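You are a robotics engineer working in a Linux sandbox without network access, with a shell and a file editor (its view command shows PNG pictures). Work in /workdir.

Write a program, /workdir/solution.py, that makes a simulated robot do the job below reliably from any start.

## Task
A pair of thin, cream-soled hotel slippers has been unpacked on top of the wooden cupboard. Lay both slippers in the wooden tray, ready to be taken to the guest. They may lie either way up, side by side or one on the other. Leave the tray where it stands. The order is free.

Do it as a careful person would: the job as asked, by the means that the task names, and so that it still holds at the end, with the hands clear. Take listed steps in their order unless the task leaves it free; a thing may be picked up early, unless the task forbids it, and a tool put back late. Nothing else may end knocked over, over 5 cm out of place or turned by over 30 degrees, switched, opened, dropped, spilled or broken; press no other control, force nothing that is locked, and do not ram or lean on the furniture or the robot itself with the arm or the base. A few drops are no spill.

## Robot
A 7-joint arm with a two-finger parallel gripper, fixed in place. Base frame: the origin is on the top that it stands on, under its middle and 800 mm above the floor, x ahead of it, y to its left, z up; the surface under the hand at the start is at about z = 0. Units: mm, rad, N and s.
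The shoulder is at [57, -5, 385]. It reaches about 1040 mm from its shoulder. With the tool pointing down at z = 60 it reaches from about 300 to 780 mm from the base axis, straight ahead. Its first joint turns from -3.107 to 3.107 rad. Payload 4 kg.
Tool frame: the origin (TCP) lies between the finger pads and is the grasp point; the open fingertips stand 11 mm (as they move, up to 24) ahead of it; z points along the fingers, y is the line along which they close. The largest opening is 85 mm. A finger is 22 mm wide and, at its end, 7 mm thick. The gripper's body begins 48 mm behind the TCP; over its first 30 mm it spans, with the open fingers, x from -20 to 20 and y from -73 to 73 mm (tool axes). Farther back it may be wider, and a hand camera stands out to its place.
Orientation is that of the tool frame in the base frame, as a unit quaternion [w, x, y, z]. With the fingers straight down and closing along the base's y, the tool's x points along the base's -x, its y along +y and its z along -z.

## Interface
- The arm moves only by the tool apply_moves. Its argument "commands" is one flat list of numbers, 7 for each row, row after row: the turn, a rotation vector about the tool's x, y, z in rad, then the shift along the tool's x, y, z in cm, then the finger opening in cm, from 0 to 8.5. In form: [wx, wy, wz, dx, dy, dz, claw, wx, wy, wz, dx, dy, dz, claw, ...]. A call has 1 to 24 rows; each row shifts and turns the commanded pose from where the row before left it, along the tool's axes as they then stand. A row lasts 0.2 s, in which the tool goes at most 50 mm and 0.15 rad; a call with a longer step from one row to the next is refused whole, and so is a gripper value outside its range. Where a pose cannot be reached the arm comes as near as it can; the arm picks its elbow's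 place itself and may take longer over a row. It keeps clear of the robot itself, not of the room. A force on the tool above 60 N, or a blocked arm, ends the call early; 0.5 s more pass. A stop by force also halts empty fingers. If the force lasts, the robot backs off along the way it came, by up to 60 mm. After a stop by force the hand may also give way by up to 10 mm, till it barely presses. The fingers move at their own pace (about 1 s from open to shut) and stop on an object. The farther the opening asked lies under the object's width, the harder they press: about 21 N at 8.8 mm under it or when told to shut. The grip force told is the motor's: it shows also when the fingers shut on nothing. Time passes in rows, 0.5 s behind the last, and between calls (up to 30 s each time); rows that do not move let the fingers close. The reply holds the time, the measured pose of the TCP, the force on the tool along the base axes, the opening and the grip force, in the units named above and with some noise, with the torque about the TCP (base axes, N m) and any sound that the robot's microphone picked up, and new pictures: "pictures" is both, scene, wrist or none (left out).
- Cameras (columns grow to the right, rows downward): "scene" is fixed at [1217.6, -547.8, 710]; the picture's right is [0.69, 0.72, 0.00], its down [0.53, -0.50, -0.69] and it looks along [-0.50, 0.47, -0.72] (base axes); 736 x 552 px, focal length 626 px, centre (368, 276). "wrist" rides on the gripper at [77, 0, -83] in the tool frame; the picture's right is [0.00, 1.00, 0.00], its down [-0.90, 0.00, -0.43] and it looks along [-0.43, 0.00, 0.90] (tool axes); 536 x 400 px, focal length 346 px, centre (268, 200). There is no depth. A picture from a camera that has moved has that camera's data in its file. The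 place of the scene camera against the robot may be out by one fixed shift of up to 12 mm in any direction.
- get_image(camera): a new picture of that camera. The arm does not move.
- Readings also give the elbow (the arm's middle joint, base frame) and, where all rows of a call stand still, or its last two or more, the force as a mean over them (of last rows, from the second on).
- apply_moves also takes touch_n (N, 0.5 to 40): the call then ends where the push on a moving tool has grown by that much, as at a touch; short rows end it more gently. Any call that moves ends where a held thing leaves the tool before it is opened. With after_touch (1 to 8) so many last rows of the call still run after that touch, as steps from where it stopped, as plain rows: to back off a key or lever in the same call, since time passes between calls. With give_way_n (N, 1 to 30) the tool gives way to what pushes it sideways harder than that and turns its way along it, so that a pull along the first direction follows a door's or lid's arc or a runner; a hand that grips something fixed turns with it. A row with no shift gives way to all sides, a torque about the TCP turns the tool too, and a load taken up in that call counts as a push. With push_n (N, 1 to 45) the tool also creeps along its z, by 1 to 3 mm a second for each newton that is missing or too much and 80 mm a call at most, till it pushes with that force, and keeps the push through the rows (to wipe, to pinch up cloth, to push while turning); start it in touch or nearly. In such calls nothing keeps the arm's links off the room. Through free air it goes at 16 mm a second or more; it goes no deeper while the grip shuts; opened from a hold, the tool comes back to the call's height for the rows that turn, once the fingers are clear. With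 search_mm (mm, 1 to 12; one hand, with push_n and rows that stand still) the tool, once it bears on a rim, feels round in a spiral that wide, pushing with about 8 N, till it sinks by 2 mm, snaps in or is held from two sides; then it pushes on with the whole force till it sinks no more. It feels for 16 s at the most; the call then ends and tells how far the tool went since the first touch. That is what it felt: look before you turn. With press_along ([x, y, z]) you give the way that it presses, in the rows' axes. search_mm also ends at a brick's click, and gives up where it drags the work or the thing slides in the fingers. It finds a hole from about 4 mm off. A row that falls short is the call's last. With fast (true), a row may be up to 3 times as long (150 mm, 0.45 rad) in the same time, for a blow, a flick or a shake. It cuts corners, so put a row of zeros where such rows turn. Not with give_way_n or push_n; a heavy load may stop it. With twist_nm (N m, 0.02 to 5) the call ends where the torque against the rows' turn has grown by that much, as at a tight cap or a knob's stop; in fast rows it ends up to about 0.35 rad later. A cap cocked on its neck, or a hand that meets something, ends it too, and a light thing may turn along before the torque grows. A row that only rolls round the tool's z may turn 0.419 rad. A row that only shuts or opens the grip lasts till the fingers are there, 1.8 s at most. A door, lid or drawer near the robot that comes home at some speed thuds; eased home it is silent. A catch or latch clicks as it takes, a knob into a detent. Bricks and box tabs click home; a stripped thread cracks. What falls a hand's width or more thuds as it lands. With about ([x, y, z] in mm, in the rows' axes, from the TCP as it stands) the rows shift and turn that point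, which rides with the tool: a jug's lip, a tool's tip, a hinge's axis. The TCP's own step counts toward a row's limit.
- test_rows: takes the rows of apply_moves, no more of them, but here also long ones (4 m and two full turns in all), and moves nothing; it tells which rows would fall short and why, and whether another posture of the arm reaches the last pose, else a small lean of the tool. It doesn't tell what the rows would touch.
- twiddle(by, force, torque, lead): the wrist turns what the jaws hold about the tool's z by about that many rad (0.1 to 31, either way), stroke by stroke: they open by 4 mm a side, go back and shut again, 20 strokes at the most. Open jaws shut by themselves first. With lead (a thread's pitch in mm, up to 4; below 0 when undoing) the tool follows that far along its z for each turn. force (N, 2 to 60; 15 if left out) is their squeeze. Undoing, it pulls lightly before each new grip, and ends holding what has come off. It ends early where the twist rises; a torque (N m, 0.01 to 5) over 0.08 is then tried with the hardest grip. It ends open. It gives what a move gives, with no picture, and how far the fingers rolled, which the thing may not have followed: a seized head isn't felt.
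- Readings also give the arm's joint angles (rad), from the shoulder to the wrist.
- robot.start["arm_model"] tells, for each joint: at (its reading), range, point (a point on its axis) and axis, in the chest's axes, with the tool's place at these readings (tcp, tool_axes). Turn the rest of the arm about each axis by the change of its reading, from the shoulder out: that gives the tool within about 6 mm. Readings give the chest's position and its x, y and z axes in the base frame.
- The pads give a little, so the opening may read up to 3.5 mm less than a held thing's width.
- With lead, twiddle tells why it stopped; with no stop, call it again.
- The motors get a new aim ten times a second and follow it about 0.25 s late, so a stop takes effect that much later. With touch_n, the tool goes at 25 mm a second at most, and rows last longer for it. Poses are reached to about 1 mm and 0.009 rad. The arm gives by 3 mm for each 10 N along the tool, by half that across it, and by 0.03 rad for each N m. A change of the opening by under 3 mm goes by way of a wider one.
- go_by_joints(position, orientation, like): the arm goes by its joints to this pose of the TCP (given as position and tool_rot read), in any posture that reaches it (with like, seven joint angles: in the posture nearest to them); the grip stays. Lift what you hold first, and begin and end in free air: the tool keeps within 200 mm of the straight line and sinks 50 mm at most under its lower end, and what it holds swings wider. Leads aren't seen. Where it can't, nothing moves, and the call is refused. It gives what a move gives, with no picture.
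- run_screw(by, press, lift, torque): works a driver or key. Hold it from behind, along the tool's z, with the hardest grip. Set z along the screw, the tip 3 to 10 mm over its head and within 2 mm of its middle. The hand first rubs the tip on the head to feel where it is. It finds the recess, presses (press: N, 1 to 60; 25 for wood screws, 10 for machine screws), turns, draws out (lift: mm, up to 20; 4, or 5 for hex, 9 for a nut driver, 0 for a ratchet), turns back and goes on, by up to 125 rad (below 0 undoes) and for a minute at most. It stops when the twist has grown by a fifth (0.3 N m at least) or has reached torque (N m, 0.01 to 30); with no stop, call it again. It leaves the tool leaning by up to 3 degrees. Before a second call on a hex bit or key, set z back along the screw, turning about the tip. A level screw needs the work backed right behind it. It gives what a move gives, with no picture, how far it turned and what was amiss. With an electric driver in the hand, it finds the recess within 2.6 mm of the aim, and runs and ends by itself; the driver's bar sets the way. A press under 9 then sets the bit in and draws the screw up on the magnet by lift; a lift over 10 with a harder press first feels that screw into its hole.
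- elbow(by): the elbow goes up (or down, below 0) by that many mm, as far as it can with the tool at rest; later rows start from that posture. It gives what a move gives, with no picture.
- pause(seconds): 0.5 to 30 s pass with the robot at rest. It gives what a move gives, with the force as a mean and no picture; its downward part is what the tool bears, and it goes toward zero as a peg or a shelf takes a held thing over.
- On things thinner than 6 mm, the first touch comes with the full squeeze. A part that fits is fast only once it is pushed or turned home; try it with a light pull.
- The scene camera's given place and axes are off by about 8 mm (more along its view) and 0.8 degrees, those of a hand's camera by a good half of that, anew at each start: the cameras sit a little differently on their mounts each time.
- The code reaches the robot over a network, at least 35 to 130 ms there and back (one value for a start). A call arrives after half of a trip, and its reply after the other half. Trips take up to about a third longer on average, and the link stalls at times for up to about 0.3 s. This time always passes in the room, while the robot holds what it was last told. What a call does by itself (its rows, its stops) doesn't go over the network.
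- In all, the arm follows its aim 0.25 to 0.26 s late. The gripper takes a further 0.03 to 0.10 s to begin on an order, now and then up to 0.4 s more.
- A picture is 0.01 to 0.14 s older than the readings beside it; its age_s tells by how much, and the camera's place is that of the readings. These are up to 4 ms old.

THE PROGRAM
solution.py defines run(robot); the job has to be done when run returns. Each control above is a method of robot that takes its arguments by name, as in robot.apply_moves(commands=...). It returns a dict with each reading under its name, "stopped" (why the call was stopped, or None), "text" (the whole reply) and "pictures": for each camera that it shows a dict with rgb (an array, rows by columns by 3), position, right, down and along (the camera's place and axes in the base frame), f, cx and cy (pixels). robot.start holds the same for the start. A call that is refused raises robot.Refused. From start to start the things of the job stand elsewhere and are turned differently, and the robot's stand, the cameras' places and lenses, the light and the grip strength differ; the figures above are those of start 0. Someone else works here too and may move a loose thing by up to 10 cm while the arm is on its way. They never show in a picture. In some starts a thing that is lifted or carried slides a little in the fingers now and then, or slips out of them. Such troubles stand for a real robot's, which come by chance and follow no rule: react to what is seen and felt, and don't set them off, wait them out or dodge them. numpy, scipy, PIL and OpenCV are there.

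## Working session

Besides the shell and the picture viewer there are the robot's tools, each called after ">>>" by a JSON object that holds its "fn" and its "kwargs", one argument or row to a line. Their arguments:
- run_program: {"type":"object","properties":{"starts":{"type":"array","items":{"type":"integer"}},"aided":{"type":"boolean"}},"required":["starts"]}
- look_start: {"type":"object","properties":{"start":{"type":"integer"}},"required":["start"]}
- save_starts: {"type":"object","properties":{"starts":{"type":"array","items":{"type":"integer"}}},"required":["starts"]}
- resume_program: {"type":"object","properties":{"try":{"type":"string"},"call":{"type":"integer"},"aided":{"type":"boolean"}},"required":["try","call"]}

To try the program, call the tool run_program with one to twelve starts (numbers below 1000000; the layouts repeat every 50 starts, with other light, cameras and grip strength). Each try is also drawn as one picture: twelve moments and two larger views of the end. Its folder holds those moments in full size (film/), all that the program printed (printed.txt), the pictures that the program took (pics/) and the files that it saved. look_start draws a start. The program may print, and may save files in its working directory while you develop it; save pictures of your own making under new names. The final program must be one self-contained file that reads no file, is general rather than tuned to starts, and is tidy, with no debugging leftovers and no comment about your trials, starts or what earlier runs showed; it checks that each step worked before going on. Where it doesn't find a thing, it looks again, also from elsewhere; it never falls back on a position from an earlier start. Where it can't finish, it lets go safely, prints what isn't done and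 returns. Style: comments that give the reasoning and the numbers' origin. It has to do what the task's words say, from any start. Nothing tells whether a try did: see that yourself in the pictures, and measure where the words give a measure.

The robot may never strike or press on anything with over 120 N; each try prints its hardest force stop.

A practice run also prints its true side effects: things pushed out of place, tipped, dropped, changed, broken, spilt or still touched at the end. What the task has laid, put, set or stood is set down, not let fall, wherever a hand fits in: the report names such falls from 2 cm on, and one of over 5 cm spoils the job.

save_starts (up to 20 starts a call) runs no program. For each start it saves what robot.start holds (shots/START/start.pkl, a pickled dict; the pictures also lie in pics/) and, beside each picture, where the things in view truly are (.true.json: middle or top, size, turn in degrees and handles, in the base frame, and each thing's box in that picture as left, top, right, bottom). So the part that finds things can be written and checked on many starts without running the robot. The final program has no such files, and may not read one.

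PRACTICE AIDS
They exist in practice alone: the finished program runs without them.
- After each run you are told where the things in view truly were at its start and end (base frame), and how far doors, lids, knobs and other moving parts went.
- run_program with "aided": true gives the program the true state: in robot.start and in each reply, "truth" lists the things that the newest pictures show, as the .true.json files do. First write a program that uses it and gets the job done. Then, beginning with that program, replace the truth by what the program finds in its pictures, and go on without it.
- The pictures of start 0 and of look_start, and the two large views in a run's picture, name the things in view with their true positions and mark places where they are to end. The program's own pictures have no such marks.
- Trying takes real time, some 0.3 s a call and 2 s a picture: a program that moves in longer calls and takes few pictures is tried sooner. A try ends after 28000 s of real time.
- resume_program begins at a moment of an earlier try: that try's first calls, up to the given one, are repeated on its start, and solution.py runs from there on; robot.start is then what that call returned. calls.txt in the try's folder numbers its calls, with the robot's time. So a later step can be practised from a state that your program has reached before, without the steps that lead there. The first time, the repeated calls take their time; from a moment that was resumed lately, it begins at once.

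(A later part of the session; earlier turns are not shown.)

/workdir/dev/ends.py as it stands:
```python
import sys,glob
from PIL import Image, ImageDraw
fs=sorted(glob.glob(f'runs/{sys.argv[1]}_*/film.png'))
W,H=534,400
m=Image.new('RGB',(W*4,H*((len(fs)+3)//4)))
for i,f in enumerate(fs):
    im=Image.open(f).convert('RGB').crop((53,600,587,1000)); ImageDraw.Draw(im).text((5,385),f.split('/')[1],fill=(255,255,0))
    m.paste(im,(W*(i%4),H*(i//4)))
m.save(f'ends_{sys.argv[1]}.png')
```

View /workdir/ends_048.png

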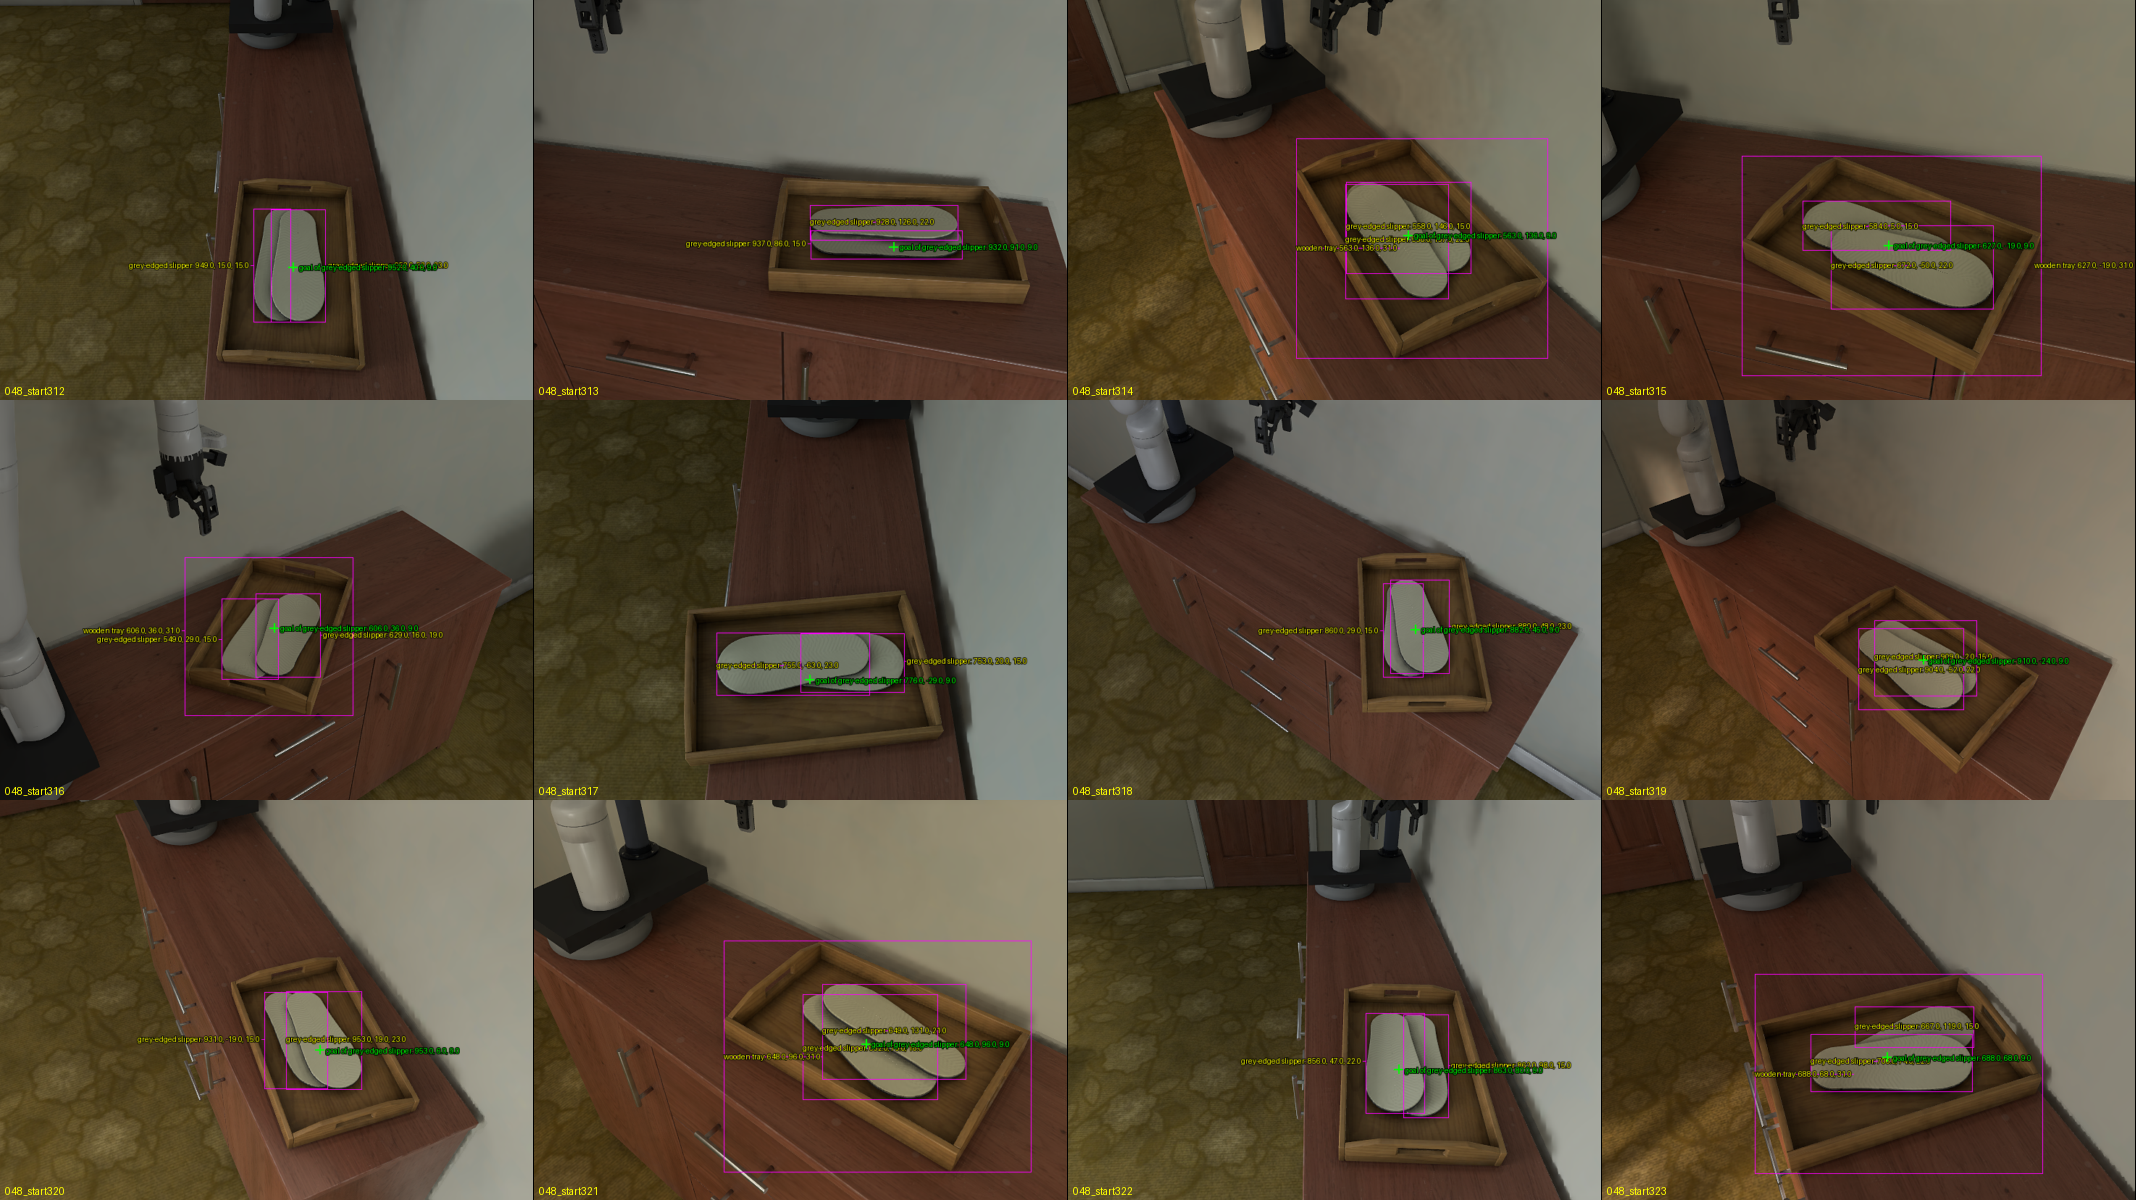

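>>> {"fn": "run_program", "kwargs": {
  "starts": [336,337,338,339,340,341,342,343,344,345,346,347]
}}

```text
start 336: the program ran to its end; ended at 319 s after 180 calls; force stops 0; side effects: none; picture: runs/050_start336/film.png
truly, at the start (base frame, mm): grey-edged slipper middle [339.0, -91.0, 6.0]; tea tray top [564.0, -45.0, 14.0], turned 177.0 degrees; grey-edged slipper middle [352.0, 65.0, 6.0]; wooden tray middle [564.0, -45.0, 36.0], turned 177.0 degrees
truly, at the end (base frame, mm): grey-edged slipper middle [228.0, -100.0, 6.0]; tea tray top [542.0, -53.0, 9.0], turned -179.0 degrees; grey-edged slipper middle [185.0, 116.0, 6.0]; wooden tray middle [542.0, -53.0, 31.0], turned -179.0 degrees
truly, parts that move: top amenity cupboard drawer slides from 0 (shut) to 308 (open) mm: 0 at the start, 0 to 0 on the way, 0 at the end; left amenity cupboard door turns from 0 (shut) to 108 (open) degrees: 0 at the start, 0 to 0 on the way, 0 at the end
Not done: 2 slipper(s) not yet in the tray.

start 337: the program ran to its end; ended at 155 s after 73 calls; force stops 0; side effects: none; picture: runs/050_start337/film.png
truly, at the start (base frame, mm): grey-edged slipper middle [312.0, -28.0, 6.0]; tea tray top [655.0, 76.0, 9.0], turned -92.0 degrees; grey-edged slipper middle [308.0, 119.0, 6.0]; wooden tray middle [655.0, 76.0, 31.0], turned -92.0 degrees
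truly, at the end (base frame, mm): grey-edged slipper middle [670.0, 73.0, 22.0]; tea tray top [655.0, 76.0, 9.0], turned -92.0 degrees; grey-edged slipper middle [627.0, 129.0, 15.0]; wooden tray middle [655.0, 76.0, 31.0], turned -92.0 degrees
truly, parts that move: top amenity cupboard drawer slides from 0 (shut) to 308 (open) mm: 0 at the start, 0 to 0 on the way, 0 at the end; middle amenity cupboard drawer slides from 0 (shut) to 308 (open) mm: 0 at the start, 0 to 0 on the way, 0 at the end; left amenity cupboard door turns from 0 (shut) to 108 (open) degrees: 0 at the start, 0 to 0 on the way, 0 at the end
Both slippers lie in the tray.

start 338: the program ran to its end; ended at 191 s after 96 calls; force stops 0; side effects: none; picture: runs/050_start338/film.png
truly, at the start (base frame, mm): grey-edged slipper middle [312.0, -28.0, 6.0]; tea tray top [886.0, 38.0, 9.0], turned 51.0 degrees; grey-edged slipper middle [308.0, 119.0, 6.0]; wooden tray middle [886.0, 38.0, 31.0], turned 51.0 degrees; top amenity cupboard drawer middle [500.0, 3.0, -170.0], slid to 0.0 (shut 0.0, open 308.0)
truly, at the end (base frame, mm): grey-edged slipper middle [890.0, 33.0, 22.0]; tea tray top [886.0, 38.0, 9.0], turned 51.0 degrees; grey-edged slipper middle [860.0, 62.0, 15.0]
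truly, parts that move: top amenity cupboard drawer slides from 0 (shut) to 308 (open) mm: 0 at the start, 0 to 0 on the way, 0 at the end; middle amenity cupboard drawer slides from 0 (shut) to 308 (open) mm: 0 at the start, 0 to 0 on the way, 0 at the end; right amenity cupboard door turns from 0 (shut) to 108 (open) degrees: 0 at the start, 0 to 0 on the way, 0 at the end
Both slippers lie in the tray.

start 339: the program ran to its end; ended at 196 s after 92 calls; force stops 0; side effects: none; picture: runs/050_start339/film.png
truly, at the start (base frame, mm): grey-edged slipper middle [362.0, -28.0, 6.0]; tea tray top [932.0, 70.0, 9.0], turned -30.0 degrees; grey-edged slipper middle [358.0, 119.0, 6.0]
truly, at the end (base frame, mm): grey-edged slipper middle [922.0, 51.0, 25.0]; tea tray top [932.0, 70.0, 9.0], turned -30.0 degrees; grey-edged slipper middle [924.0, 54.0, 15.0]
truly, parts that move: top amenity cupboard drawer slides from 0 (shut) to 308 (open) mm: 0 at the start, 0 to 0 on the way, 0 at the end; middle amenity cupboard drawer slides from 0 (shut) to 308 (open) mm: 0 at the start, 0 to 0 on the way, 0 at the end
Both slippers lie in the tray.

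start 340: the program ran to its end; ended at 266 s after 144 calls; force stops 0; side effects: none; picture: runs/050_start340/film.png
truly, at the start (base frame, mm): grey-edged slipper middle [334.0, 32.0, 6.0]; tea tray top [614.0, 125.0, 13.0], turned 7.0 degrees; grey-edged slipper middle [160.0, 103.0, 8.0]; wooden tray middle [615.0, 125.0, 35.0], turned 7.0 degrees
truly, at the end (base frame, mm): grey-edged slipper middle [630.0, 126.0, 23.0]; tea tray top [610.0, 127.0, 9.0], turned 5.0 degrees; grey-edged slipper middle [555.0, 141.0, 15.0]; wooden tray middle [610.0, 127.0, 31.0], turned 5.0 degrees
truly, parts that move: top amenity cupboard drawer slides from 0 (shut) to 308 (open) mm: 0 at the start, 0 to 0 on the way, 0 at the end; left amenity cupboard door turns from 0 (shut) to 108 (open) degrees: 0 at the start, 0 to 0 on the way, 0 at the end
Both slippers lie in the tray.

start 341: the program ran to its end; ended at 235 s after 122 calls; force stops 0; side effects: none; picture: runs/050_start341/film.png
truly, at the start (base frame, mm): grey-edged slipper middle [362.0, -28.0, 6.0]; tea tray top [997.0, 35.0, 9.0], turned -49.0 degrees; grey-edged slipper middle [358.0, 119.0, 6.0]
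truly, at the end (base frame, mm): grey-edged slipper middle [1003.0, 48.0, 22.0]; tea tray top [997.0, 35.0, 9.0], turned -49.0 degrees; grey-edged slipper middle [971.0, 13.0, 15.0]
truly, parts that move: top amenity cupboard drawer slides from 0 (shut) to 308 (open) mm: 0 at the start, 0 to 0 on the way, 0 at the end
Trying again: the slipper has swung down between the fingers.
Both slippers lie in the tray.

start 342: the program ran to its end; ended at 152 s after 73 calls; force stops 0; side effects: none; picture: runs/050_start342/film.png
truly, at the start (base frame, mm): grey-edged slipper middle [362.0, -28.0, 6.0]; tea tray top [730.0, 142.0, 9.0], turned 2.0 degrees; grey-edged slipper middle [358.0, 119.0, 6.0]; wooden tray middle [730.0, 142.0, 31.0], turned 2.0 degrees
truly, at the end (base frame, mm): grey-edged slipper middle [727.0, 179.0, 21.0]; tea tray top [730.0, 142.0, 9.0], turned 2.0 degrees; grey-edged slipper middle [692.0, 131.0, 15.0]
truly, parts that move: top amenity cupboard drawer slides from 0 (shut) to 308 (open) mm: 0 at the start, 0 to 0 on the way, 0 at the end; left amenity cupboard door turns from 0 (shut) to 108 (open) degrees: 0 at the start, 0 to 0 on the way, 0 at the end
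Both slippers lie in the tray.

start 343: the program ran to its end; ended at 165 s after 76 calls; force stops 0; side effects: none; picture: runs/050_start343/film.png
truly, at the start (base frame, mm): grey-edged slipper middle [312.0, -78.0, 6.0]; tea tray top [766.0, 30.0, 9.0], turned -4.0 degrees; grey-edged slipper middle [308.0, 69.0, 6.0]; wooden tray middle [766.0, 30.0, 31.0], turned -4.0 degrees
truly, at the end (base frame, mm): grey-edged slipper middle [765.0, 2.0, 20.0]; tea tray top [766.0, 30.0, 9.0], turned -4.0 degrees; grey-edged slipper middle [716.0, 52.0, 15.0]
truly, parts that move: left amenity cupboard door turns from 0 (shut) to 108 (open) degrees: 0 at the start, 0 to 0 on the way, 0 at the end
Both slippers lie in the tray.

start 344: the program ran to its end; ended at 192 s after 105 calls; force stops 0; side effects: none; picture: runs/050_start344/film.png
truly, at the start (base frame, mm): grey-edged slipper middle [343.0, -102.0, 6.0]; tea tray top [629.0, 37.0, 12.0], turned 157.0 degrees; grey-edged slipper middle [295.0, 62.0, 6.0]; wooden tray middle [630.0, 37.0, 34.0], turned 157.0 degrees
truly, at the end (base frame, mm): grey-edged slipper middle [628.0, 36.0, 15.0]; tea tray top [628.0, 37.0, 9.0], turned 157.0 degrees; grey-edged slipper middle [615.0, 8.0, 23.0]; wooden tray middle [628.0, 37.0, 31.0], turned 157.0 degrees
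truly, parts that move: top amenity cupboard drawer slides from 0 (shut) to 308 (open) mm: 0 at the start, 0 to 0 on the way, 0 at the end; left amenity cupboard door turns from 0 (shut) to 108 (open) degrees: 0 at the start, 0 to 0 on the way, 0 at the end
Both slippers lie in the tray.

start 345: the program ran to its end; ended at 144 s after 71 calls; force stops 0; side effects: none; picture: runs/050_start345/film.png
truly, at the start (base frame, mm): grey-edged slipper middle [312.0, -28.0, 6.0]; tea tray top [661.0, 126.0, 9.0], turned -170.0 degrees; grey-edged slipper middle [294.0, 119.0, 6.0]
truly, at the end (base frame, mm): grey-edged slipper middle [664.0, 99.0, 15.0]; tea tray top [661.0, 126.0, 9.0], turned -170.0 degrees; grey-edged slipper middle [651.0, 162.0, 18.0]; wooden tray middle [661.0, 126.0, 31.0], turned -170.0 degrees
truly, parts that move: top amenity cupboard drawer slides from 0 (shut) to 308 (open) mm: 0 at the start, 0 to 0 on the way, 0 at the end; left amenity cupboard door turns from 0 (shut) to 108 (open) degrees: 0 at the start, 0 to 0 on the way, 0 at the end; middle amenity cupboard drawer slides from 0 (shut) to 308 (open) mm: 0 at the start, 0 to 0 on the way, 0 at the end
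Both slippers lie in the tray.

start 346: the program ran to its end; ended at 270 s after 149 calls; force stops 0; side effects: none; picture: runs/050_start346/film.png
truly, at the start (base frame, mm): grey-edged slipper middle [369.0, -30.0, 6.0]; tea tray top [629.0, 43.0, 13.0], turned 124.0 degrees; grey-edged slipper middle [302.0, 126.0, 6.0]; wooden tray middle [629.0, 43.0, 35.0], turned 124.0 degrees
truly, at the end (base frame, mm): grey-edged slipper middle [616.0, 44.0, 15.0]; tea tray top [610.0, 35.0, 9.0], turned 126.0 degrees; grey-edged slipper middle [592.0, 19.0, 23.0]; wooden tray middle [610.0, 35.0, 31.0], turned 126.0 degrees
truly, parts that move: left amenity cupboard door turns from 0 (shut) to 108 (open) degrees: 0 at the start, 0 to 0 on the way, 0 at the end
Both slippers lie in the tray.

start 347: the program ran to its end; ended at 402 s after 219 calls; force stops 0; side effects: none; picture: runs/050_start347/film.png
truly, at the start (base frame, mm): grey-edged slipper middle [269.0, -33.0, 6.0]; tea tray top [553.0, 53.0, 12.0], turned 136.0 degrees; grey-edged slipper middle [181.0, 108.0, 6.0]; wooden tray middle [553.0, 53.0, 34.0], turned 136.0 degrees
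truly, at the end (base frame, mm): grey-edged slipper middle [553.0, 56.0, 15.0]; tea tray top [552.0, 52.0, 9.0], turned 136.0 degrees; grey-edged slipper middle [532.0, 29.0, 23.0]; wooden tray middle [552.0, 52.0, 31.0], turned 136.0 degrees
truly, parts that move: top amenity cupboard drawer slides from 0 (shut) to 308 (open) mm: 0 at the start, 0 to 0 on the way, 0 at the end; left amenity cupboard door turns from 0 (shut) to 108 (open) degrees: 0 at the start, 0 to 0 on the way, 0 at the end
Trying again: stopped in row 1: the arm was blocked (forearm on something outside); the commanded pose is now the measured one.
Both slippers lie in the tray.
```

```bash
cd /workdir && python3 dev/ends.py 049; cat runs/049_*/printed.txt | sort | uniq -c
```

```text
     12 Both slippers lie in the tray.
```

View /workdir/ends_049.png

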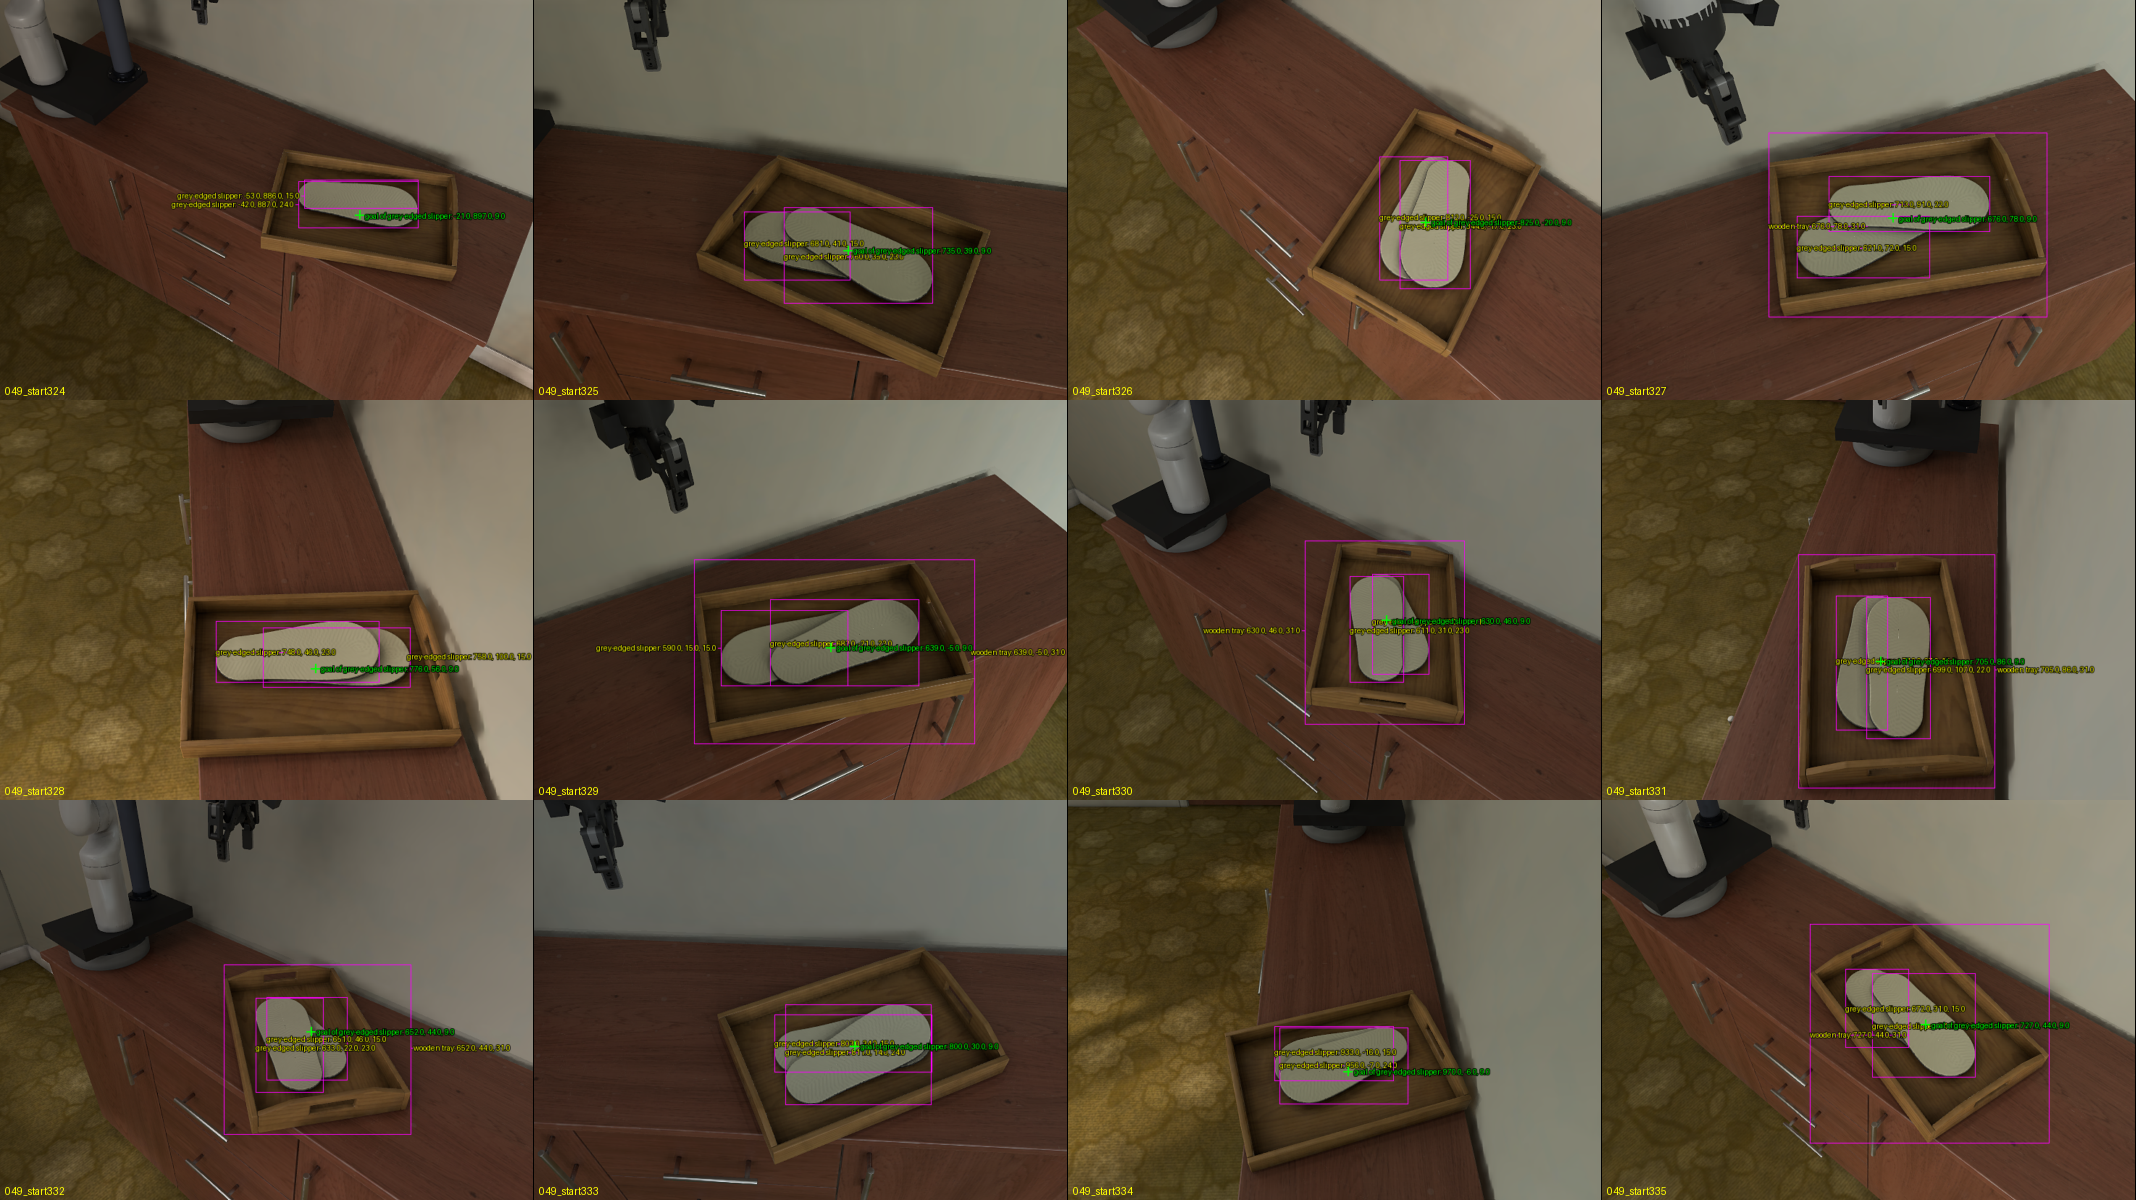

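View /workdir/runs/050_start336/film.png

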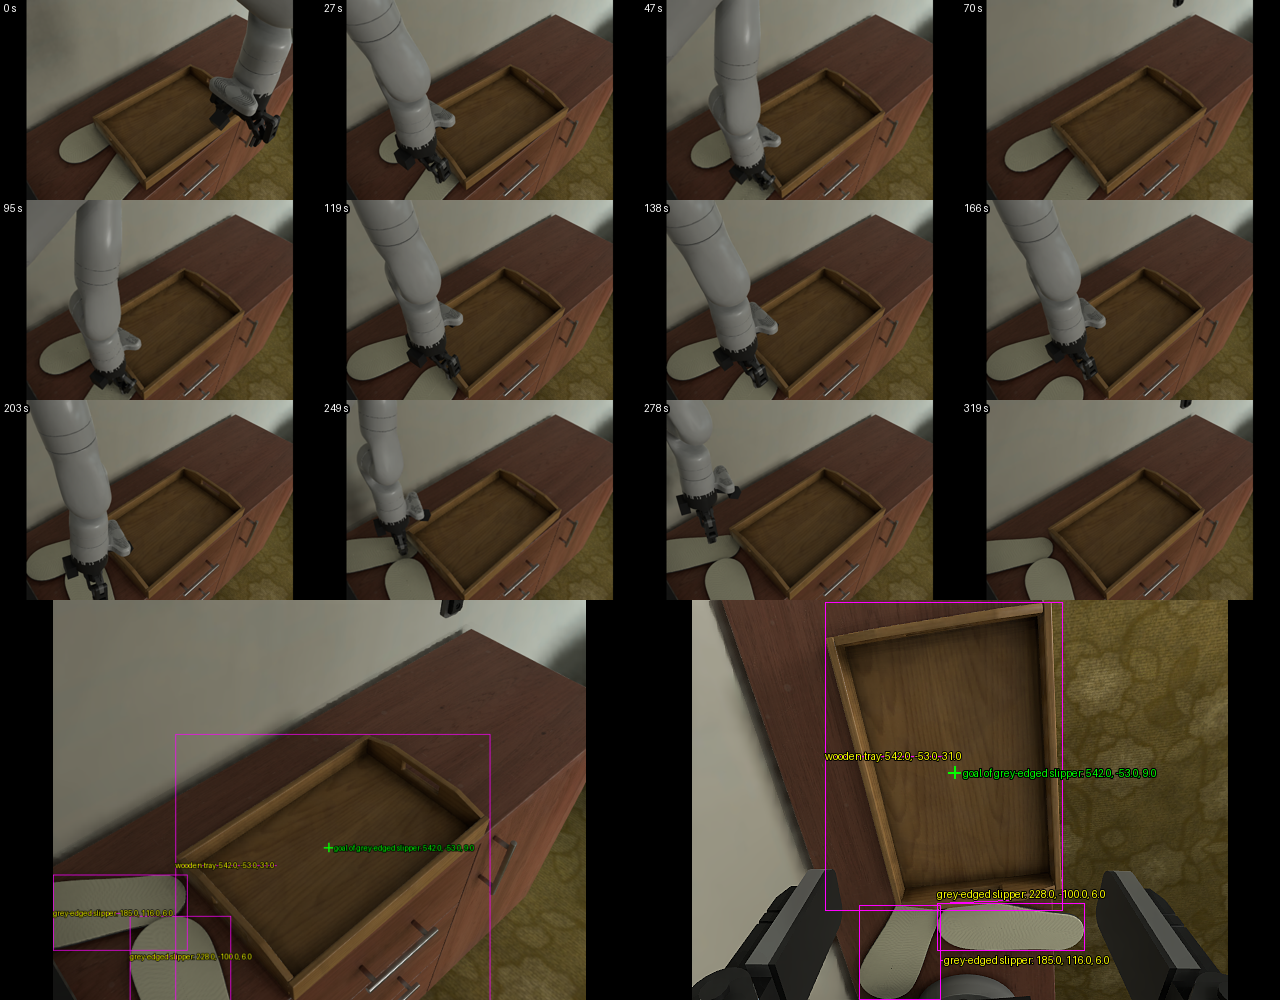

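```bash
cd /workdir && ls runs/050_start336 runs/050_start336/pics | head -80; cut -c1-200 runs/050_start336/calls.txt | tail -30; ls dev; cat src/dbg.py; cat dev/mk.sh; cp solution.py dev/solution_v047.py; cp -r src src_v047
```

```text
runs/050_start336:
calls.txt
film
film.png
pics
printed.txt
solution.py

runs/050_start336/pics:
000_scene.json
000_scene.png
000_wrist.json
000_wrist.png
006_wrist.json
006_wrist.png
010_wrist.json
010_wrist.png
014_scene.json
014_scene.png
015_wrist.json
015_wrist.png
043_scene.json
043_scene.png
046_wrist.json
046_wrist.png
050_wrist.json
050_wrist.png
054_scene.json
054_scene.png
055_wrist.json
055_wrist.png
084_scene.json
084_scene.png
087_wrist.json
087_wrist.png
091_wrist.json
091_wrist.png
095_scene.json
095_scene.png
096_wrist.json
096_wrist.png
117_scene.json
117_scene.png
120_wrist.json
120_wrist.png
123_wrist.json
123_wrist.png
127_scene.json
127_scene.png
128_wrist.json
128_wrist.png
139_scene.json
139_scene.png
142_wrist.json
142_wrist.png
145_wrist.json
145_wrist.png
149_scene.json
149_scene.png
150_wrist.json
150_wrist.png
174_scene.json
174_scene.png
177_wrist.json
177_wrist.png
180_wrist.json
180_wrist.png
184_scene.json
184_scene.png
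185_wrist.json
185_wrist.png
200_scene.json
200_scene.png
203_wrist.json
203_wrist.png
206_wrist.json
206_wrist.png
151 261.6 s apply_moves
152 261.7 s get_image
153 264.0 s apply_moves
154 265.0 s apply_moves
155 265.1 s get_image
156 274.2 s test_rows
157 277.9 s apply_moves
158 278.1 s get_image
159 278.8 s get_image
160 280.3 s apply_moves
161 281.1 s apply_moves
162 284.3 s apply_moves
163 287.1 s apply_moves
164 287.9 s apply_moves
165 290.1 s apply_moves
166 291.5 s apply_moves
167 292.4 s apply_moves
168 294.6 s apply_moves
169 295.4 s apply_moves
170 296.2 s apply_moves
171 297.5 s apply_moves
172 298.9 s apply_moves
173 299.0 s get_image
174 302.4 s apply_moves
175 303.4 s apply_moves
176 303.5 s get_image
177 306.0 s apply_moves
178 307.1 s apply_moves
179 307.2 s get_image
180 318.6 s apply_moves
base.py
c2.py
c3.py
c4.py
c5.py
c6.py
c7.py
c8.py
c9.py
clean.sh
cls.py
col.py
drop.py
ds.py
e1.py
e2.py
e3.py
e4.py
e5.py
e6.py
e7.py
ed.py
ends.py
ext.py
flip.py
gbj.py
geo.py
grips.py
ik.py
lay.py
lk.py
mk.sh
mont.py
moved.py
pv.py
see.py
sq.py
st.py
sum.sh
t1.py
t34.py
tc.py
tc2.py
tp.py
tq.py
tv.py
tw.py
util.py
wedge.py
x1.py
xh.py


np.set_printoptions(precision=1, suppress=True, linewidth=200)
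LOG = []
def trace(*a, **k):
    with open('trace.txt', 'a') as f: print(*a, file=f, **k)
CUP = []
def trace_move(arm, holding):
    r = arm.reply
    holding and trace("      h", r["finger_gap"], r["grip_force"])
    for w in ("sound", "thud", "click", "heard"):
        if w in r["text"]: trace("      SOUND", r["text"][max(r["text"].find(w) - 40, 0):][:140].replace("\n", "|")); break
    if CUP and CUP[0].wall_gap(np.array(r["elbow"])) < 95:
        trace("      ELBOW %.0f nominal %.0f" % (CUP[0].wall_gap(np.array(r["elbow"])), CUP[0].wall_gap(elbow_spot(arm.aim))), np.array(r["joint angles"]), 't', r['t'])
def trace_layout(job, views, tray, outside, inside, perched):
    f = lambda l: '(%.0f %.0f %.0f)' % (l[0], l[1], np.degrees(wrap(l[2])))
    CUP[:] = [job.cupboard]
    trace('t %.0f q' % job.arm.reply['t'], np.array(job.arm.reply['joint angles']), 'tray', f(tray), 'out', *map(f, outside), 'in', *map(f, inside), *['perched %s' % (p * [1, 1, 57.3, 1, 57.3, 57.3]) for p in perched])
    LOG.append(0)
    ims = []
    for v in views[:2]:
        im = np.uint8(255 * (v.rgb / 255) ** .7).copy()
        cv2.polylines(im, [cv2.convexHull(np.int32(v.project(tray_body(tray))))], True, (255, 255, 0), 1)
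        for S, z in ((outside, 10.5), (inside, 19.5)):
            for s in S:
                cv2.polylines(im, [np.int32(v.project(at_height(laid(SOLE, s), z)) * 16)], True, (255, 0, 255), 1, shift=4)
        for p in perched: cv2.polylines(im, [np.int32(v.project(sole_at(SOLE, p)) * 16)], True, (255, 0, 0), 1, shift=4)
        ims.append(im)
    cv2.imwrite('s%02d.jpg' % len(LOG), np.hstack(ims)[:, :, ::-1])
_init = Arm.__init__
def _logged(self, robot):
    _init(self, robot)
    gbj = robot.go_by_joints
    def f(**k):
        try: return gbj(**k)
        except robot.Refused as e:
            trace(" REFUSED", e); raise
    robot.go_by_joints = f
Arm.__init__ = _logged
cd /workdir; cat src/p1.py src/p2.py src/p3.py src/p4.py src/p5.py src/dbg.py $1 > solution.py; python3 -c "import ast;ast.parse(open('solution.py').read())"
```

```bash
cd /workdir && for f in base util lay pv tp tq; do echo "== $f"; head -50 dev/$f.py; done; cat runs/050_start336/pics/206_wrist.json; grep -n "trace" src/p[1-5].py
```

```text
== base
import numpy as np, cv2, json
from scipy.spatial.transform import Rotation as Rot
np.set_printoptions(precision=1,suppress=True,linewidth=200)
def q2R(q): return Rot.from_quat([q[1],q[2],q[3],q[0]]).as_matrix()
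def R2q(R):
    x,y,z,w=Rot.from_matrix(R).as_quat(); return [float(w),float(x),float(y),float(z)]
def rv(v): return Rot.from_rotvec(v).as_matrix()
def wrap(a): return (a+np.pi)%(2*np.pi)-np.pi
def ori(psi,lean=(0,0)):
    return rv([lean[1],-lean[0],0])@rv([0,0,psi])@np.diag([1.,-1,-1])
def az(p): return np.arctan2(p[1],p[0]-60)
def unit(a): return np.array([np.cos(a),np.sin(a),0])
def ang(u): return np.arctan2(u[1],u[0])
class A:
    def __init__(s,robot):
        s.r=robot; s.quiet=False; s.q=False; s.take(robot.start); s.claw=8.5 if robot.start['grip_force']<3 else 0
        q=robot.start['joint angles']; a=az(s.p); s.psi=a+q[6]+wrap(s.psi0-a-q[6]); s.cmd=(s.p,s.psi,s.lean)
    def take(s,o):
        s.o=o; s.p=np.array(o['position'],float); s.R=q2R(o['tool_rot'])
        z=s.R[:,2]; h=np.hypot(z[0],z[1]); s.lean=z[:2]/max(h,1e-9)*np.arctan2(h,-z[2])
        x=(rv([s.lean[1],-s.lean[0],0]).T@s.R)[:,0]; s.psi0=ang(x)
        if hasattr(s,'psi'): s.psi+=wrap(s.psi0-s.psi)
        return o
    def log(s,tag):
        if s.quiet and not s.o['stopped']: return
        o=s.o; print(tag,'t',o['t'],'p',s.p,'psi%.2f'%s.psi,'F',o['contact_force'],'gap',o['finger_gap'],'gf',o['grip_force'],*(['q',np.round(o['joint angles'],1).tolist()] if s.q else []),(o['stopped'] or '')[:45])
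    def path(s,W,tag='go',pictures=None,**k):
        p,psi,lean=s.cmd; rows=[];ps=[]; Rc=ori(psi,lean)
        for w in W:
            P=np.array(w['p'],float); Ps=w.get('psi',psi); L=np.array(w.get('lean',lean),float)[:2]; s.claw=w.get('claw',s.claw)
            n=max(w.get('n',1),int(np.ceil(max(np.linalg.norm(P-p)/w.get('step',40),np.hypot(Ps-psi,np.linalg.norm(L-lean))/w.get('turn',.12)))))
            for i in range(1,n+1):
                R=ori(psi+(Ps-psi)*i/n,lean+(L-lean)*i/n)
                rows.append([*Rot.from_matrix(Rc.T@R).as_rotvec(),*(Rc.T@(P-p)/n/10),s.claw]); Rc=R; ps.append(psi+(Ps-psi)*i/n)
            p,psi,lean=P,Ps,L
        while rows:
            kk=dict(k)
            if pictures and len(rows)<=24: kk['pictures']=pictures
            s.psi=ps[:24][-1]
            s.take(s.r.apply_moves(commands=[float(x) for r in rows[:24] for x in r],**kk)); rows=rows[24:]; ps=ps[24:]
            if s.o['stopped']: break
        s.cmd=(s.p,s.psi,s.lean) if s.o['stopped'] or 'push_n' in k else (p,psi,lean)
        s.log(tag); return s.o
    def go(s,p,psi=None,lean=None,claw=None,step=40,turn=.12,**k):
        w=dict(p=p,step=step,turn=turn)
        if psi is not None: w['psi']=psi
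        if lean is not None: w['lean']=lean
        if claw is not None: w['claw']=claw
        return s.path([w],**k)
    def grip(s,claw,n=1,tag='grip',**k):
== util
import pickle,json,numpy as np,cv2
def load(i): return pickle.load(open(f'/workdir/shots/{i}/start.pkl','rb'))
def truth(i): return json.load(open(f'/workdir/shots/{i}/pics/000_scene.true.json'))['things']
def proj(p,P):
    d=np.asarray(P,float)-p['position']
    z=d@np.asarray(p['along']); return np.stack([p['cx']+p['f']*(d@np.asarray(p['right']))/z,p['cy']+p['f']*(d@np.asarray(p['down']))/z],-1)
def ortho(p,z,x0,x1,y0,y1,s):
    X,Y=np.meshgrid(np.arange(x0,x1,s),np.arange(y1,y0,-s))
    uv=proj(p,np.stack([X,Y,X*0+z],-1)).astype(np.float32)
    return cv2.remap(p['rgb'],uv[...,0]-.5,uv[...,1]-.5,cv2.INTER_CUBIC)
== lay
import sys; sys.path.insert(0,'dev')
from util import *
W=np.array([0,47,75,92,103,110,114,115,115,114,111,106,100,96,91,88,86,84,76,62,40,0])/2
Sx=np.array([0,5,15,25,35,45,55,65,85,95,115,135,155,175,195,215,235,245,255,265,273,278])
def frame(t):
    c=np.array(t['corners']); d=[np.linalg.norm(c[i]-c[(i+1)%4]) for i in range(4)]
    i=int(np.argmin(d)); heel=(c[i]+c[(i+1)%4])/2; toe=(c[(i+2)%4]+c[(i+3)%4])/2
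    u=toe-heel; u[2]=0; u/=np.linalg.norm(u); return heel,toe,u
tiles=[]
for i in [6,7,8,10,14,15,16,21,27,29,30,31,32,36,40,44,46,47,34,41]:
    p=load(i)['pictures']['scene']; s=2.2
    o=ortho(p,5,-80,-80+490*s,-320,-320+300*s,s)[:300,:490].copy()
    f=lambda P:np.int32(np.c_[(P[:,0]+80)/s,(-320+300*s-P[:,1])/s])
    for t in truth(i):
        if 'slipper' in t['name']:
            h,to,u=frame(t); v=np.array([-u[1],u[0],0]); tip=to+u*16
            P=np.r_[tip-Sx[:,None]*u+W[:,None]*v,(tip-Sx[:,None]*u-W[:,None]*v)[::-1]]
            cv2.polylines(o,[f(P)],True,(0,255,255),1)
        if t['name']=='tea tray':
            a=np.radians(t['yaw']); u=np.array([np.cos(a),np.sin(a)]); v=np.array([-u[1],u[0]])
            P=np.array([t['top'][:2]+210*x*u+140*y*v for x,y in((1,1),(1,-1),(-1,-1),(-1,1))]); cv2.polylines(o,[f(P)],True,(255,255,0),1)
    cv2.circle(o,tuple(f(np.array([[60,0]]))[0]),int(235/s),(255,0,0),1); cv2.circle(o,tuple(f(np.array([[0,0]]))[0]),int(110/s),(255,0,255),1)
    cv2.putText(o,str(i),(5,290),0,0.8,(255,255,0),2); tiles.append(o)
cv2.imwrite('m0.png',np.vstack([np.hstack(tiles[r*4:r*4+4]) for r in range(5)])[:,:,::-1])
== pv
"""offline perception on the pictures of a run: python3 dev/pv.py RUN [which survey: -1] -> overlays"""
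import sys,json,glob,re,time,os
exec(open('src/p1.py').read()+open('src/p2.py').read()+open('src/p3.py').read())
from PIL import Image
np.set_printoptions(precision=0,suppress=True,linewidth=200)
def reply(fn):
    j=json.load(open(fn[:-4]+'.json')); j['rgb']=np.array(Image.open(fn).convert('RGB'))
    r,d,a=[np.array(j[k]) for k in('right','down','along')]
    s,c=0.431,0.902
    R=np.c_[-s*a-c*d,r,c*a-s*d]; q=Rotation.from_matrix(R).as_quat()
    return {'pictures':{'wrist':j},'position':np.array(j['position'])-R@[77,0,-83],'tool_rot':[q[3],*q[:3]],'finger_gap':85.}
def surveys(run):
    W=sorted(glob.glob(run+'/pics/*_wrist.png'))[1:]
    R=[reply(w) for w in W]
    hi=[r['pictures']['wrist']['position'][2]>400 for r in R]
    groups=[];cur=[]
    for r,h in zip(R,hi):
        if h: cur.append(r)
        elif cur: groups.append(cur);cur=[]
    if cur: groups.append(cur)
    g0=groups[0][:2]
    shift=camera_shift([View(r,'wrist') for r in g0]); white=View(g0[0],'wrist',shift).white
    G=[[View(r,'wrist',shift,white) for r in g] for g in groups]
    ang=heading(G[0][1].eye[:2]); c=Cupboard(G[0][:2],ang)
    return c,G
def draw(views,tray,states):
    ims=[]
    for v in views[:2]:
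        im=np.uint8(255*(v.rgb/255)**.7).copy()
        for s,col in states: cv2.polylines(im,[np.int32(v.project(sole_at(SOLE,s))*16)],True,col,1,shift=4)
        ims.append(im)
    return np.hstack(ims)[:,:,::-1]
def dropped(run):
    m=re.search(r'DROPPED.*?(\[\{.*\])',open(run+'/trace.txt').read())
    return [t for t in eval(m.group(1))] if m else []
def true_state(t):
    c=np.array(t['corners']); d=[np.linalg.norm(c[i]-c[(i+1)%4]) for i in range(4)]
    return np.array(t['centre'])
if __name__=='__main__':
    from multiprocessing import Pool
    def one(run):
        c,G=surveys(run); out=run+'\n'
        txt=open(run+'/trace.txt').read(); k=len(re.findall(r'^t \d+ q',txt.split('DROPPED')[0],re.M))
        views=G[k][:3] if len(G[k])==3 else G[k][:2]; t0=time.time()
        tray=find_tray(c,views); o,i,p=find_slippers(c,views,tray)
        D=[1,1,57.3,1,57.3,57.3]
        out+='  out %s in %s perched %s  %.0fs\n'%([x*D[:3] for x in o],[x*D[:3] for x in i],[x*D for x in p],time.time()-t0)
        for s in p:
            com=sole_at(np.array([[11.,0]]),s)[0]-5*sole_axes(s)[2]
            T=dropped(run); t=min(T,key=lambda t:length(np.array(t['centre'])-com)); C=np.array(t['corners'])
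== tp
import sys,time; sys.path.insert(0,'dev')
exec(open('src/p1.py').read()+open('src/p2.py').read()+open('src/p3.py').read())
from util import truth
import json
np.set_printoptions(precision=0,suppress=True,linewidth=200)
def tl(t):
    c=np.array(t['corners']); d=[np.linalg.norm(c[i]-c[(i+1)%4]) for i in range(4)]
    i=int(np.argmin(d)); heel=(c[i]+c[(i+1)%4])/2; toe=(c[(i+2)%4]+c[(i+3)%4])/2
    return np.r_[(heel+toe)[:2]/2,heading(toe-heel)]
def world(i):
    T=truth(i); T=T+json.load(open(f'shots/{i}/pics/000_wrist.true.json'))['things']
    S=[]
    for t in T:
        if 'slipper' in t['name'] and not any(length(s[:2]-tl(t)[:2])<5 for s in S): S.append(tl(t))
    t=[t for t in T if 'tea' in t['name']][0]; tray=np.r_[t['top'][:2],np.radians(t['yaw'])]
    c=Cupboard.__new__(Cupboard); c.angle=np.pi/2 if i==24 else 0.; c.along,c.across=unit(c.angle),unit(c.angle+np.pi/2); c.wall_side=1
    d=[t for t in T if 'drawer' in t['name']]
    off=(np.array(d[0]['centre'][:2])@c.across-3) if d else (0 if max(s[1] for s in S)>85 else -50)
    c.right,c.left=-138+off,278+off; c.middle=(c.left+c.right)/2
    return c,tray,S
def f(l): return '(%d %d %d)'%(l[0],l[1],np.degrees(wrap(l[2])))
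def apply(lie,a,b):
    pa,pb=[finger_spots(x,TIPS).mean(0)[:2] for x in(a,b)]; d=b[3]-a[3]
    return np.r_[pb+turned(lie[:2]-pa,d),lie[2]+d]

exec(open('src/p4.py').read()+open('src/p5.py').read())
def trace(*a): pass
def sim(c,tray,S,rng=None,I=None):
    job=Job.__new__(Job); job.just_slid=False; job.cupboard=c; I=I or []; out=''
    n=lambda *s: rng.normal(size=3)*np.array(s) if rng else np.zeros(3)
    for _ in range(16):
        if not S: return out
        E=[s+n(3,3,.015) for s in S]
        L=Layout(c,tray+n(3,3,.008),E,I,[])
        o=next(job.options(L),None)
        if o is None: return out+'STUCK tray '+f(tray)+' '.join(f(s)+'u%d'%L.under_tray(s) for s in E)
        step,lie,det,pose=o; k=[i for i,e in enumerate(E) if e is lie][0]; job.just_slid=step==job.slide
        if step==job.pick_and_lay:
            h=det[0]; cost,g,p=L.place(h,pose)
            out+='pick %d/%s tip%d; '%(np.degrees(h[0]),'H' if h[1] else 'T',np.degrees(length(p[4:]-h[0]*unit(g[2])))); I.append(g); S.pop(k)
        elif step==job.slide:
            new=apply(S[k],det[0][0],det[0][-1])+n(2,2,.03); out+='slide%s %s>%s; '%('!' if L.under_tray(lie)>-6 else '',f(S[k]),f(new)); S[k]=new
        else:
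            out+='pull%d x%d; '%(k,len(det[1]))
            for a,b in det[1]:
                new=S[k]+(apply(S[k],a,b)-S[k])*(rng.uniform(.7,1.05) if rng else 1)+n(1,1,.04)
                if length(laid(OUTLINE,new)).min()>FOOT_RADIUS-3: S[k]=new
    return out+'LOOP'
if __name__=='__main__':
  seed=int(sys.argv[1])
== tq
"""random troubles: python3 dev/tq.py perch|move|drop SEED N"""
import sys; mode,seed,N=sys.argv[1],int(sys.argv[2]),int(sys.argv[3]); KS=list(map(int,sys.argv[4:])); sys.argv=sys.argv[:1]
exec(open('dev/tp.py').read().split('if __name__')[0])
from multiprocessing import Pool
def perch(k):
    rng=np.random.default_rng(seed*1000+k); i=rng.integers(50); c,tray,S=world(i)
    while True:
        lie=np.r_[c.spot(rng.uniform(380,tray[:2]@c.along+40))+rng.normal(size=2)*45,rng.uniform(0,6.28) if rng.random()<.5 else c.angle+np.pi*rng.integers(2)+rng.normal()*.4]
        if rim_gap(tray,laid(spaced(SOLE,4),lie)).min()<-7 and c.wall_gap(laid(OUTLINE,lie)).min()>-10 and c.edge_gap(lie)>30: break
    if rng.random()<.5: I=[Layout(c,tray,[],[],[]).place(HOLDS[0] if rng.random()<.5 else HOLDS[1]) or Layout(c,tray,[],[],[]).place(HOLDS[0])]; I=[I[0][1]] if I[0] else []; O=[]
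    else: I=[]; O=[s for s in S[:1] if Layout(c,tray,[],[],[]).under_tray(s)<0]
    st=at_rest(tray,lie[None],I+O)[0]; L=Layout(c,tray,O,I,[st]); t0=time.time()
    p=L.perched_picks(st); s=L.perched_slides(st)
    return '%s %s L%d tray %s st %s rel %s picks %d slides %d %.0fs'%('P' if p else 'S' if s else 'NONE',k,i,f(tray),st*[1,1,57.3,1,57.3,57.3],seen_from(tray,st),len(p),len(s),time.time()-t0)
def ok(c,tray,S):
    L=Layout(c,tray,[],[],[])
    return all(L.slipper_room(s)>-3 for s in S) and c.wall_gap(laid(CORNERS*TRAY_OUT,tray)).min()>-12 and c.edge_gap(tray)>60 and length(laid(CORNERS*TRAY_OUT,tray)).min()>120
def move(k):
    rng=np.random.default_rng(seed*1000+k); i=rng.integers(50); c,tray,S=world(i)
    for _ in range(300):
        w=rng.integers(3); d=np.r_[unit(rng.uniform(0,6.28))*rng.uniform(40,100),rng.normal()*.25]
        T=[s.copy() for s in S]+[tray.copy()]; T[w]+=d; L=Layout(c,T[2],[],[],[])
        if ok(c,T[2],T[:2]) and all(L.under_tray(s)<0 for j,s in enumerate(T[:2]) if w in(j,2)) and (w==2 or sole_gap(T[0],laid(OUTLINE,T[1])).min()>0) and T[2][:2]@c.along<1000: break
    else: return 'skip'
    r=sim(c,T[2],T[:2],rng)
    return '%s %s L%d w%d %s'%('BAD' if 'STUCK' in r or 'LOOP' in r else 'ok',k,i,w,r)
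def drop(k):
    rng=np.random.default_rng(seed*1000+k); i=rng.integers(50); c,tray,S=world(i); L=Layout(c,tray,[],[],[])
    for _ in range(300):
        lie=np.r_[c.spot(rng.uniform(270,600))+rng.normal(size=2)*50,rng.uniform(0,6.28)]
        if L.under_tray(lie)<0 and L.slipper_room(lie)>-3: break
    else: return 'skip'
    r=sim(c,tray,[lie]+[S[rng.integers(2)]]*int(rng.random()<.6),rng)
    return '%s %s L%d %s %s'%('BAD' if 'STUCK' in r or 'LOOP' in r else 'ok',k,i,f(lie),r)
with Pool(2) as P:
    for o in P.imap(globals()[mode],KS or range(N)): print(o,flush=True)
{"position": [710.1, -83.7, 521.3], "right": [-0.1244, -0.9922, -0.0028], "down": [-0.9132, 0.1134, 0.3914], "along": [-0.3881, 0.0512, -0.9202], "f": 345.8, "cx": 268.0, "cy": 200.0, "age_s": 0.047}src/p4.py:117:            trace_move(self, holding)
src/p4.py:120:                "as much as was" in stopped or trace("   stop:", stopped or self.reply["text"][self.reply["text"].find("out of reach"):][:150])  # DBG
src/p4.py:170:        was > 10 and trace("      risk %.0f > %.0f" % (was, least - 2 * len(best) + 10 * (not best)), len(best), joints)  # DBG
src/p4.py:173:        best and trace("         got", np.array(self.reply["joint angles"]), "off %.2f" % np.abs(best[-1] - self.reply["joint angles"]).max())  # DBG
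src/p5.py:106:                    trace_layout(self, views, tray, outside, inside, perched)
src/p5.py:121:        trace("   close", state[:2] - lie[:2], "z %.0f sole %.0f/%.0f" % (state[3], sole.sum(), np.abs(sole).sum()))
src/p5.py:135:        trace("   tray change", change * [1, 1, 57], "held" if self.arm.holds() else "free")
src/p5.py:190:            trace("   down", arm.measured(arm.aim[3])[:3] - entry[:3], arm.reply["contact_force"])
src/p5.py:203:        trace("   gap", arm.reply["finger_gap"], arm.reply["grip_force"], arm.reply["contact_force"])
src/p5.py:273:        trace("   laid", arm.measured(arm.aim[3])[:3] - pose[:3], touched, arm.reply["contact_force"], arm.reply["finger_gap"])
src/p5.py:277:            trace("   laid", arm.measured(arm.aim[3])[:3] - pose[:3], touched, arm.reply["contact_force"], arm.reply["finger_gap"])
src/p5.py:283:            trace("   open", arm.reply["finger_gap"], arm.reply["grip_force"])
src/p5.py:292:            trace("   still held", arm.reply["finger_gap"], arm.reply["grip_force"])
src/p5.py:310:        trace("   press level %.1f" % level, arm.reply["contact_force"])
src/p5.py:325:        trace("   slid", arm.reply["contact_force"], arm.measured(arm.aim[3])[:3] - arm.aim[:3])
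src/p5.py:336:        trace("   tray close", change)
src/p5.py:348:            trace("   pulled", arm.reply["contact_force"], arm.measured(arm.aim[3])[:3] - arm.aim[:3])
src/p5.py:351:            trace("   back", arm.reply["contact_force"])
src/p5.py:389:            trace(step.__name__, lie * [1, 1, 57.3, 1, 57.3, 57.3][:len(lie)], pose * [1, 1, 1, 57.3, 57.3, 57.3])
src/p5.py:394:                trace("   out of reach")
src/p5.py:398:                trace("SETBACK", setback)
```

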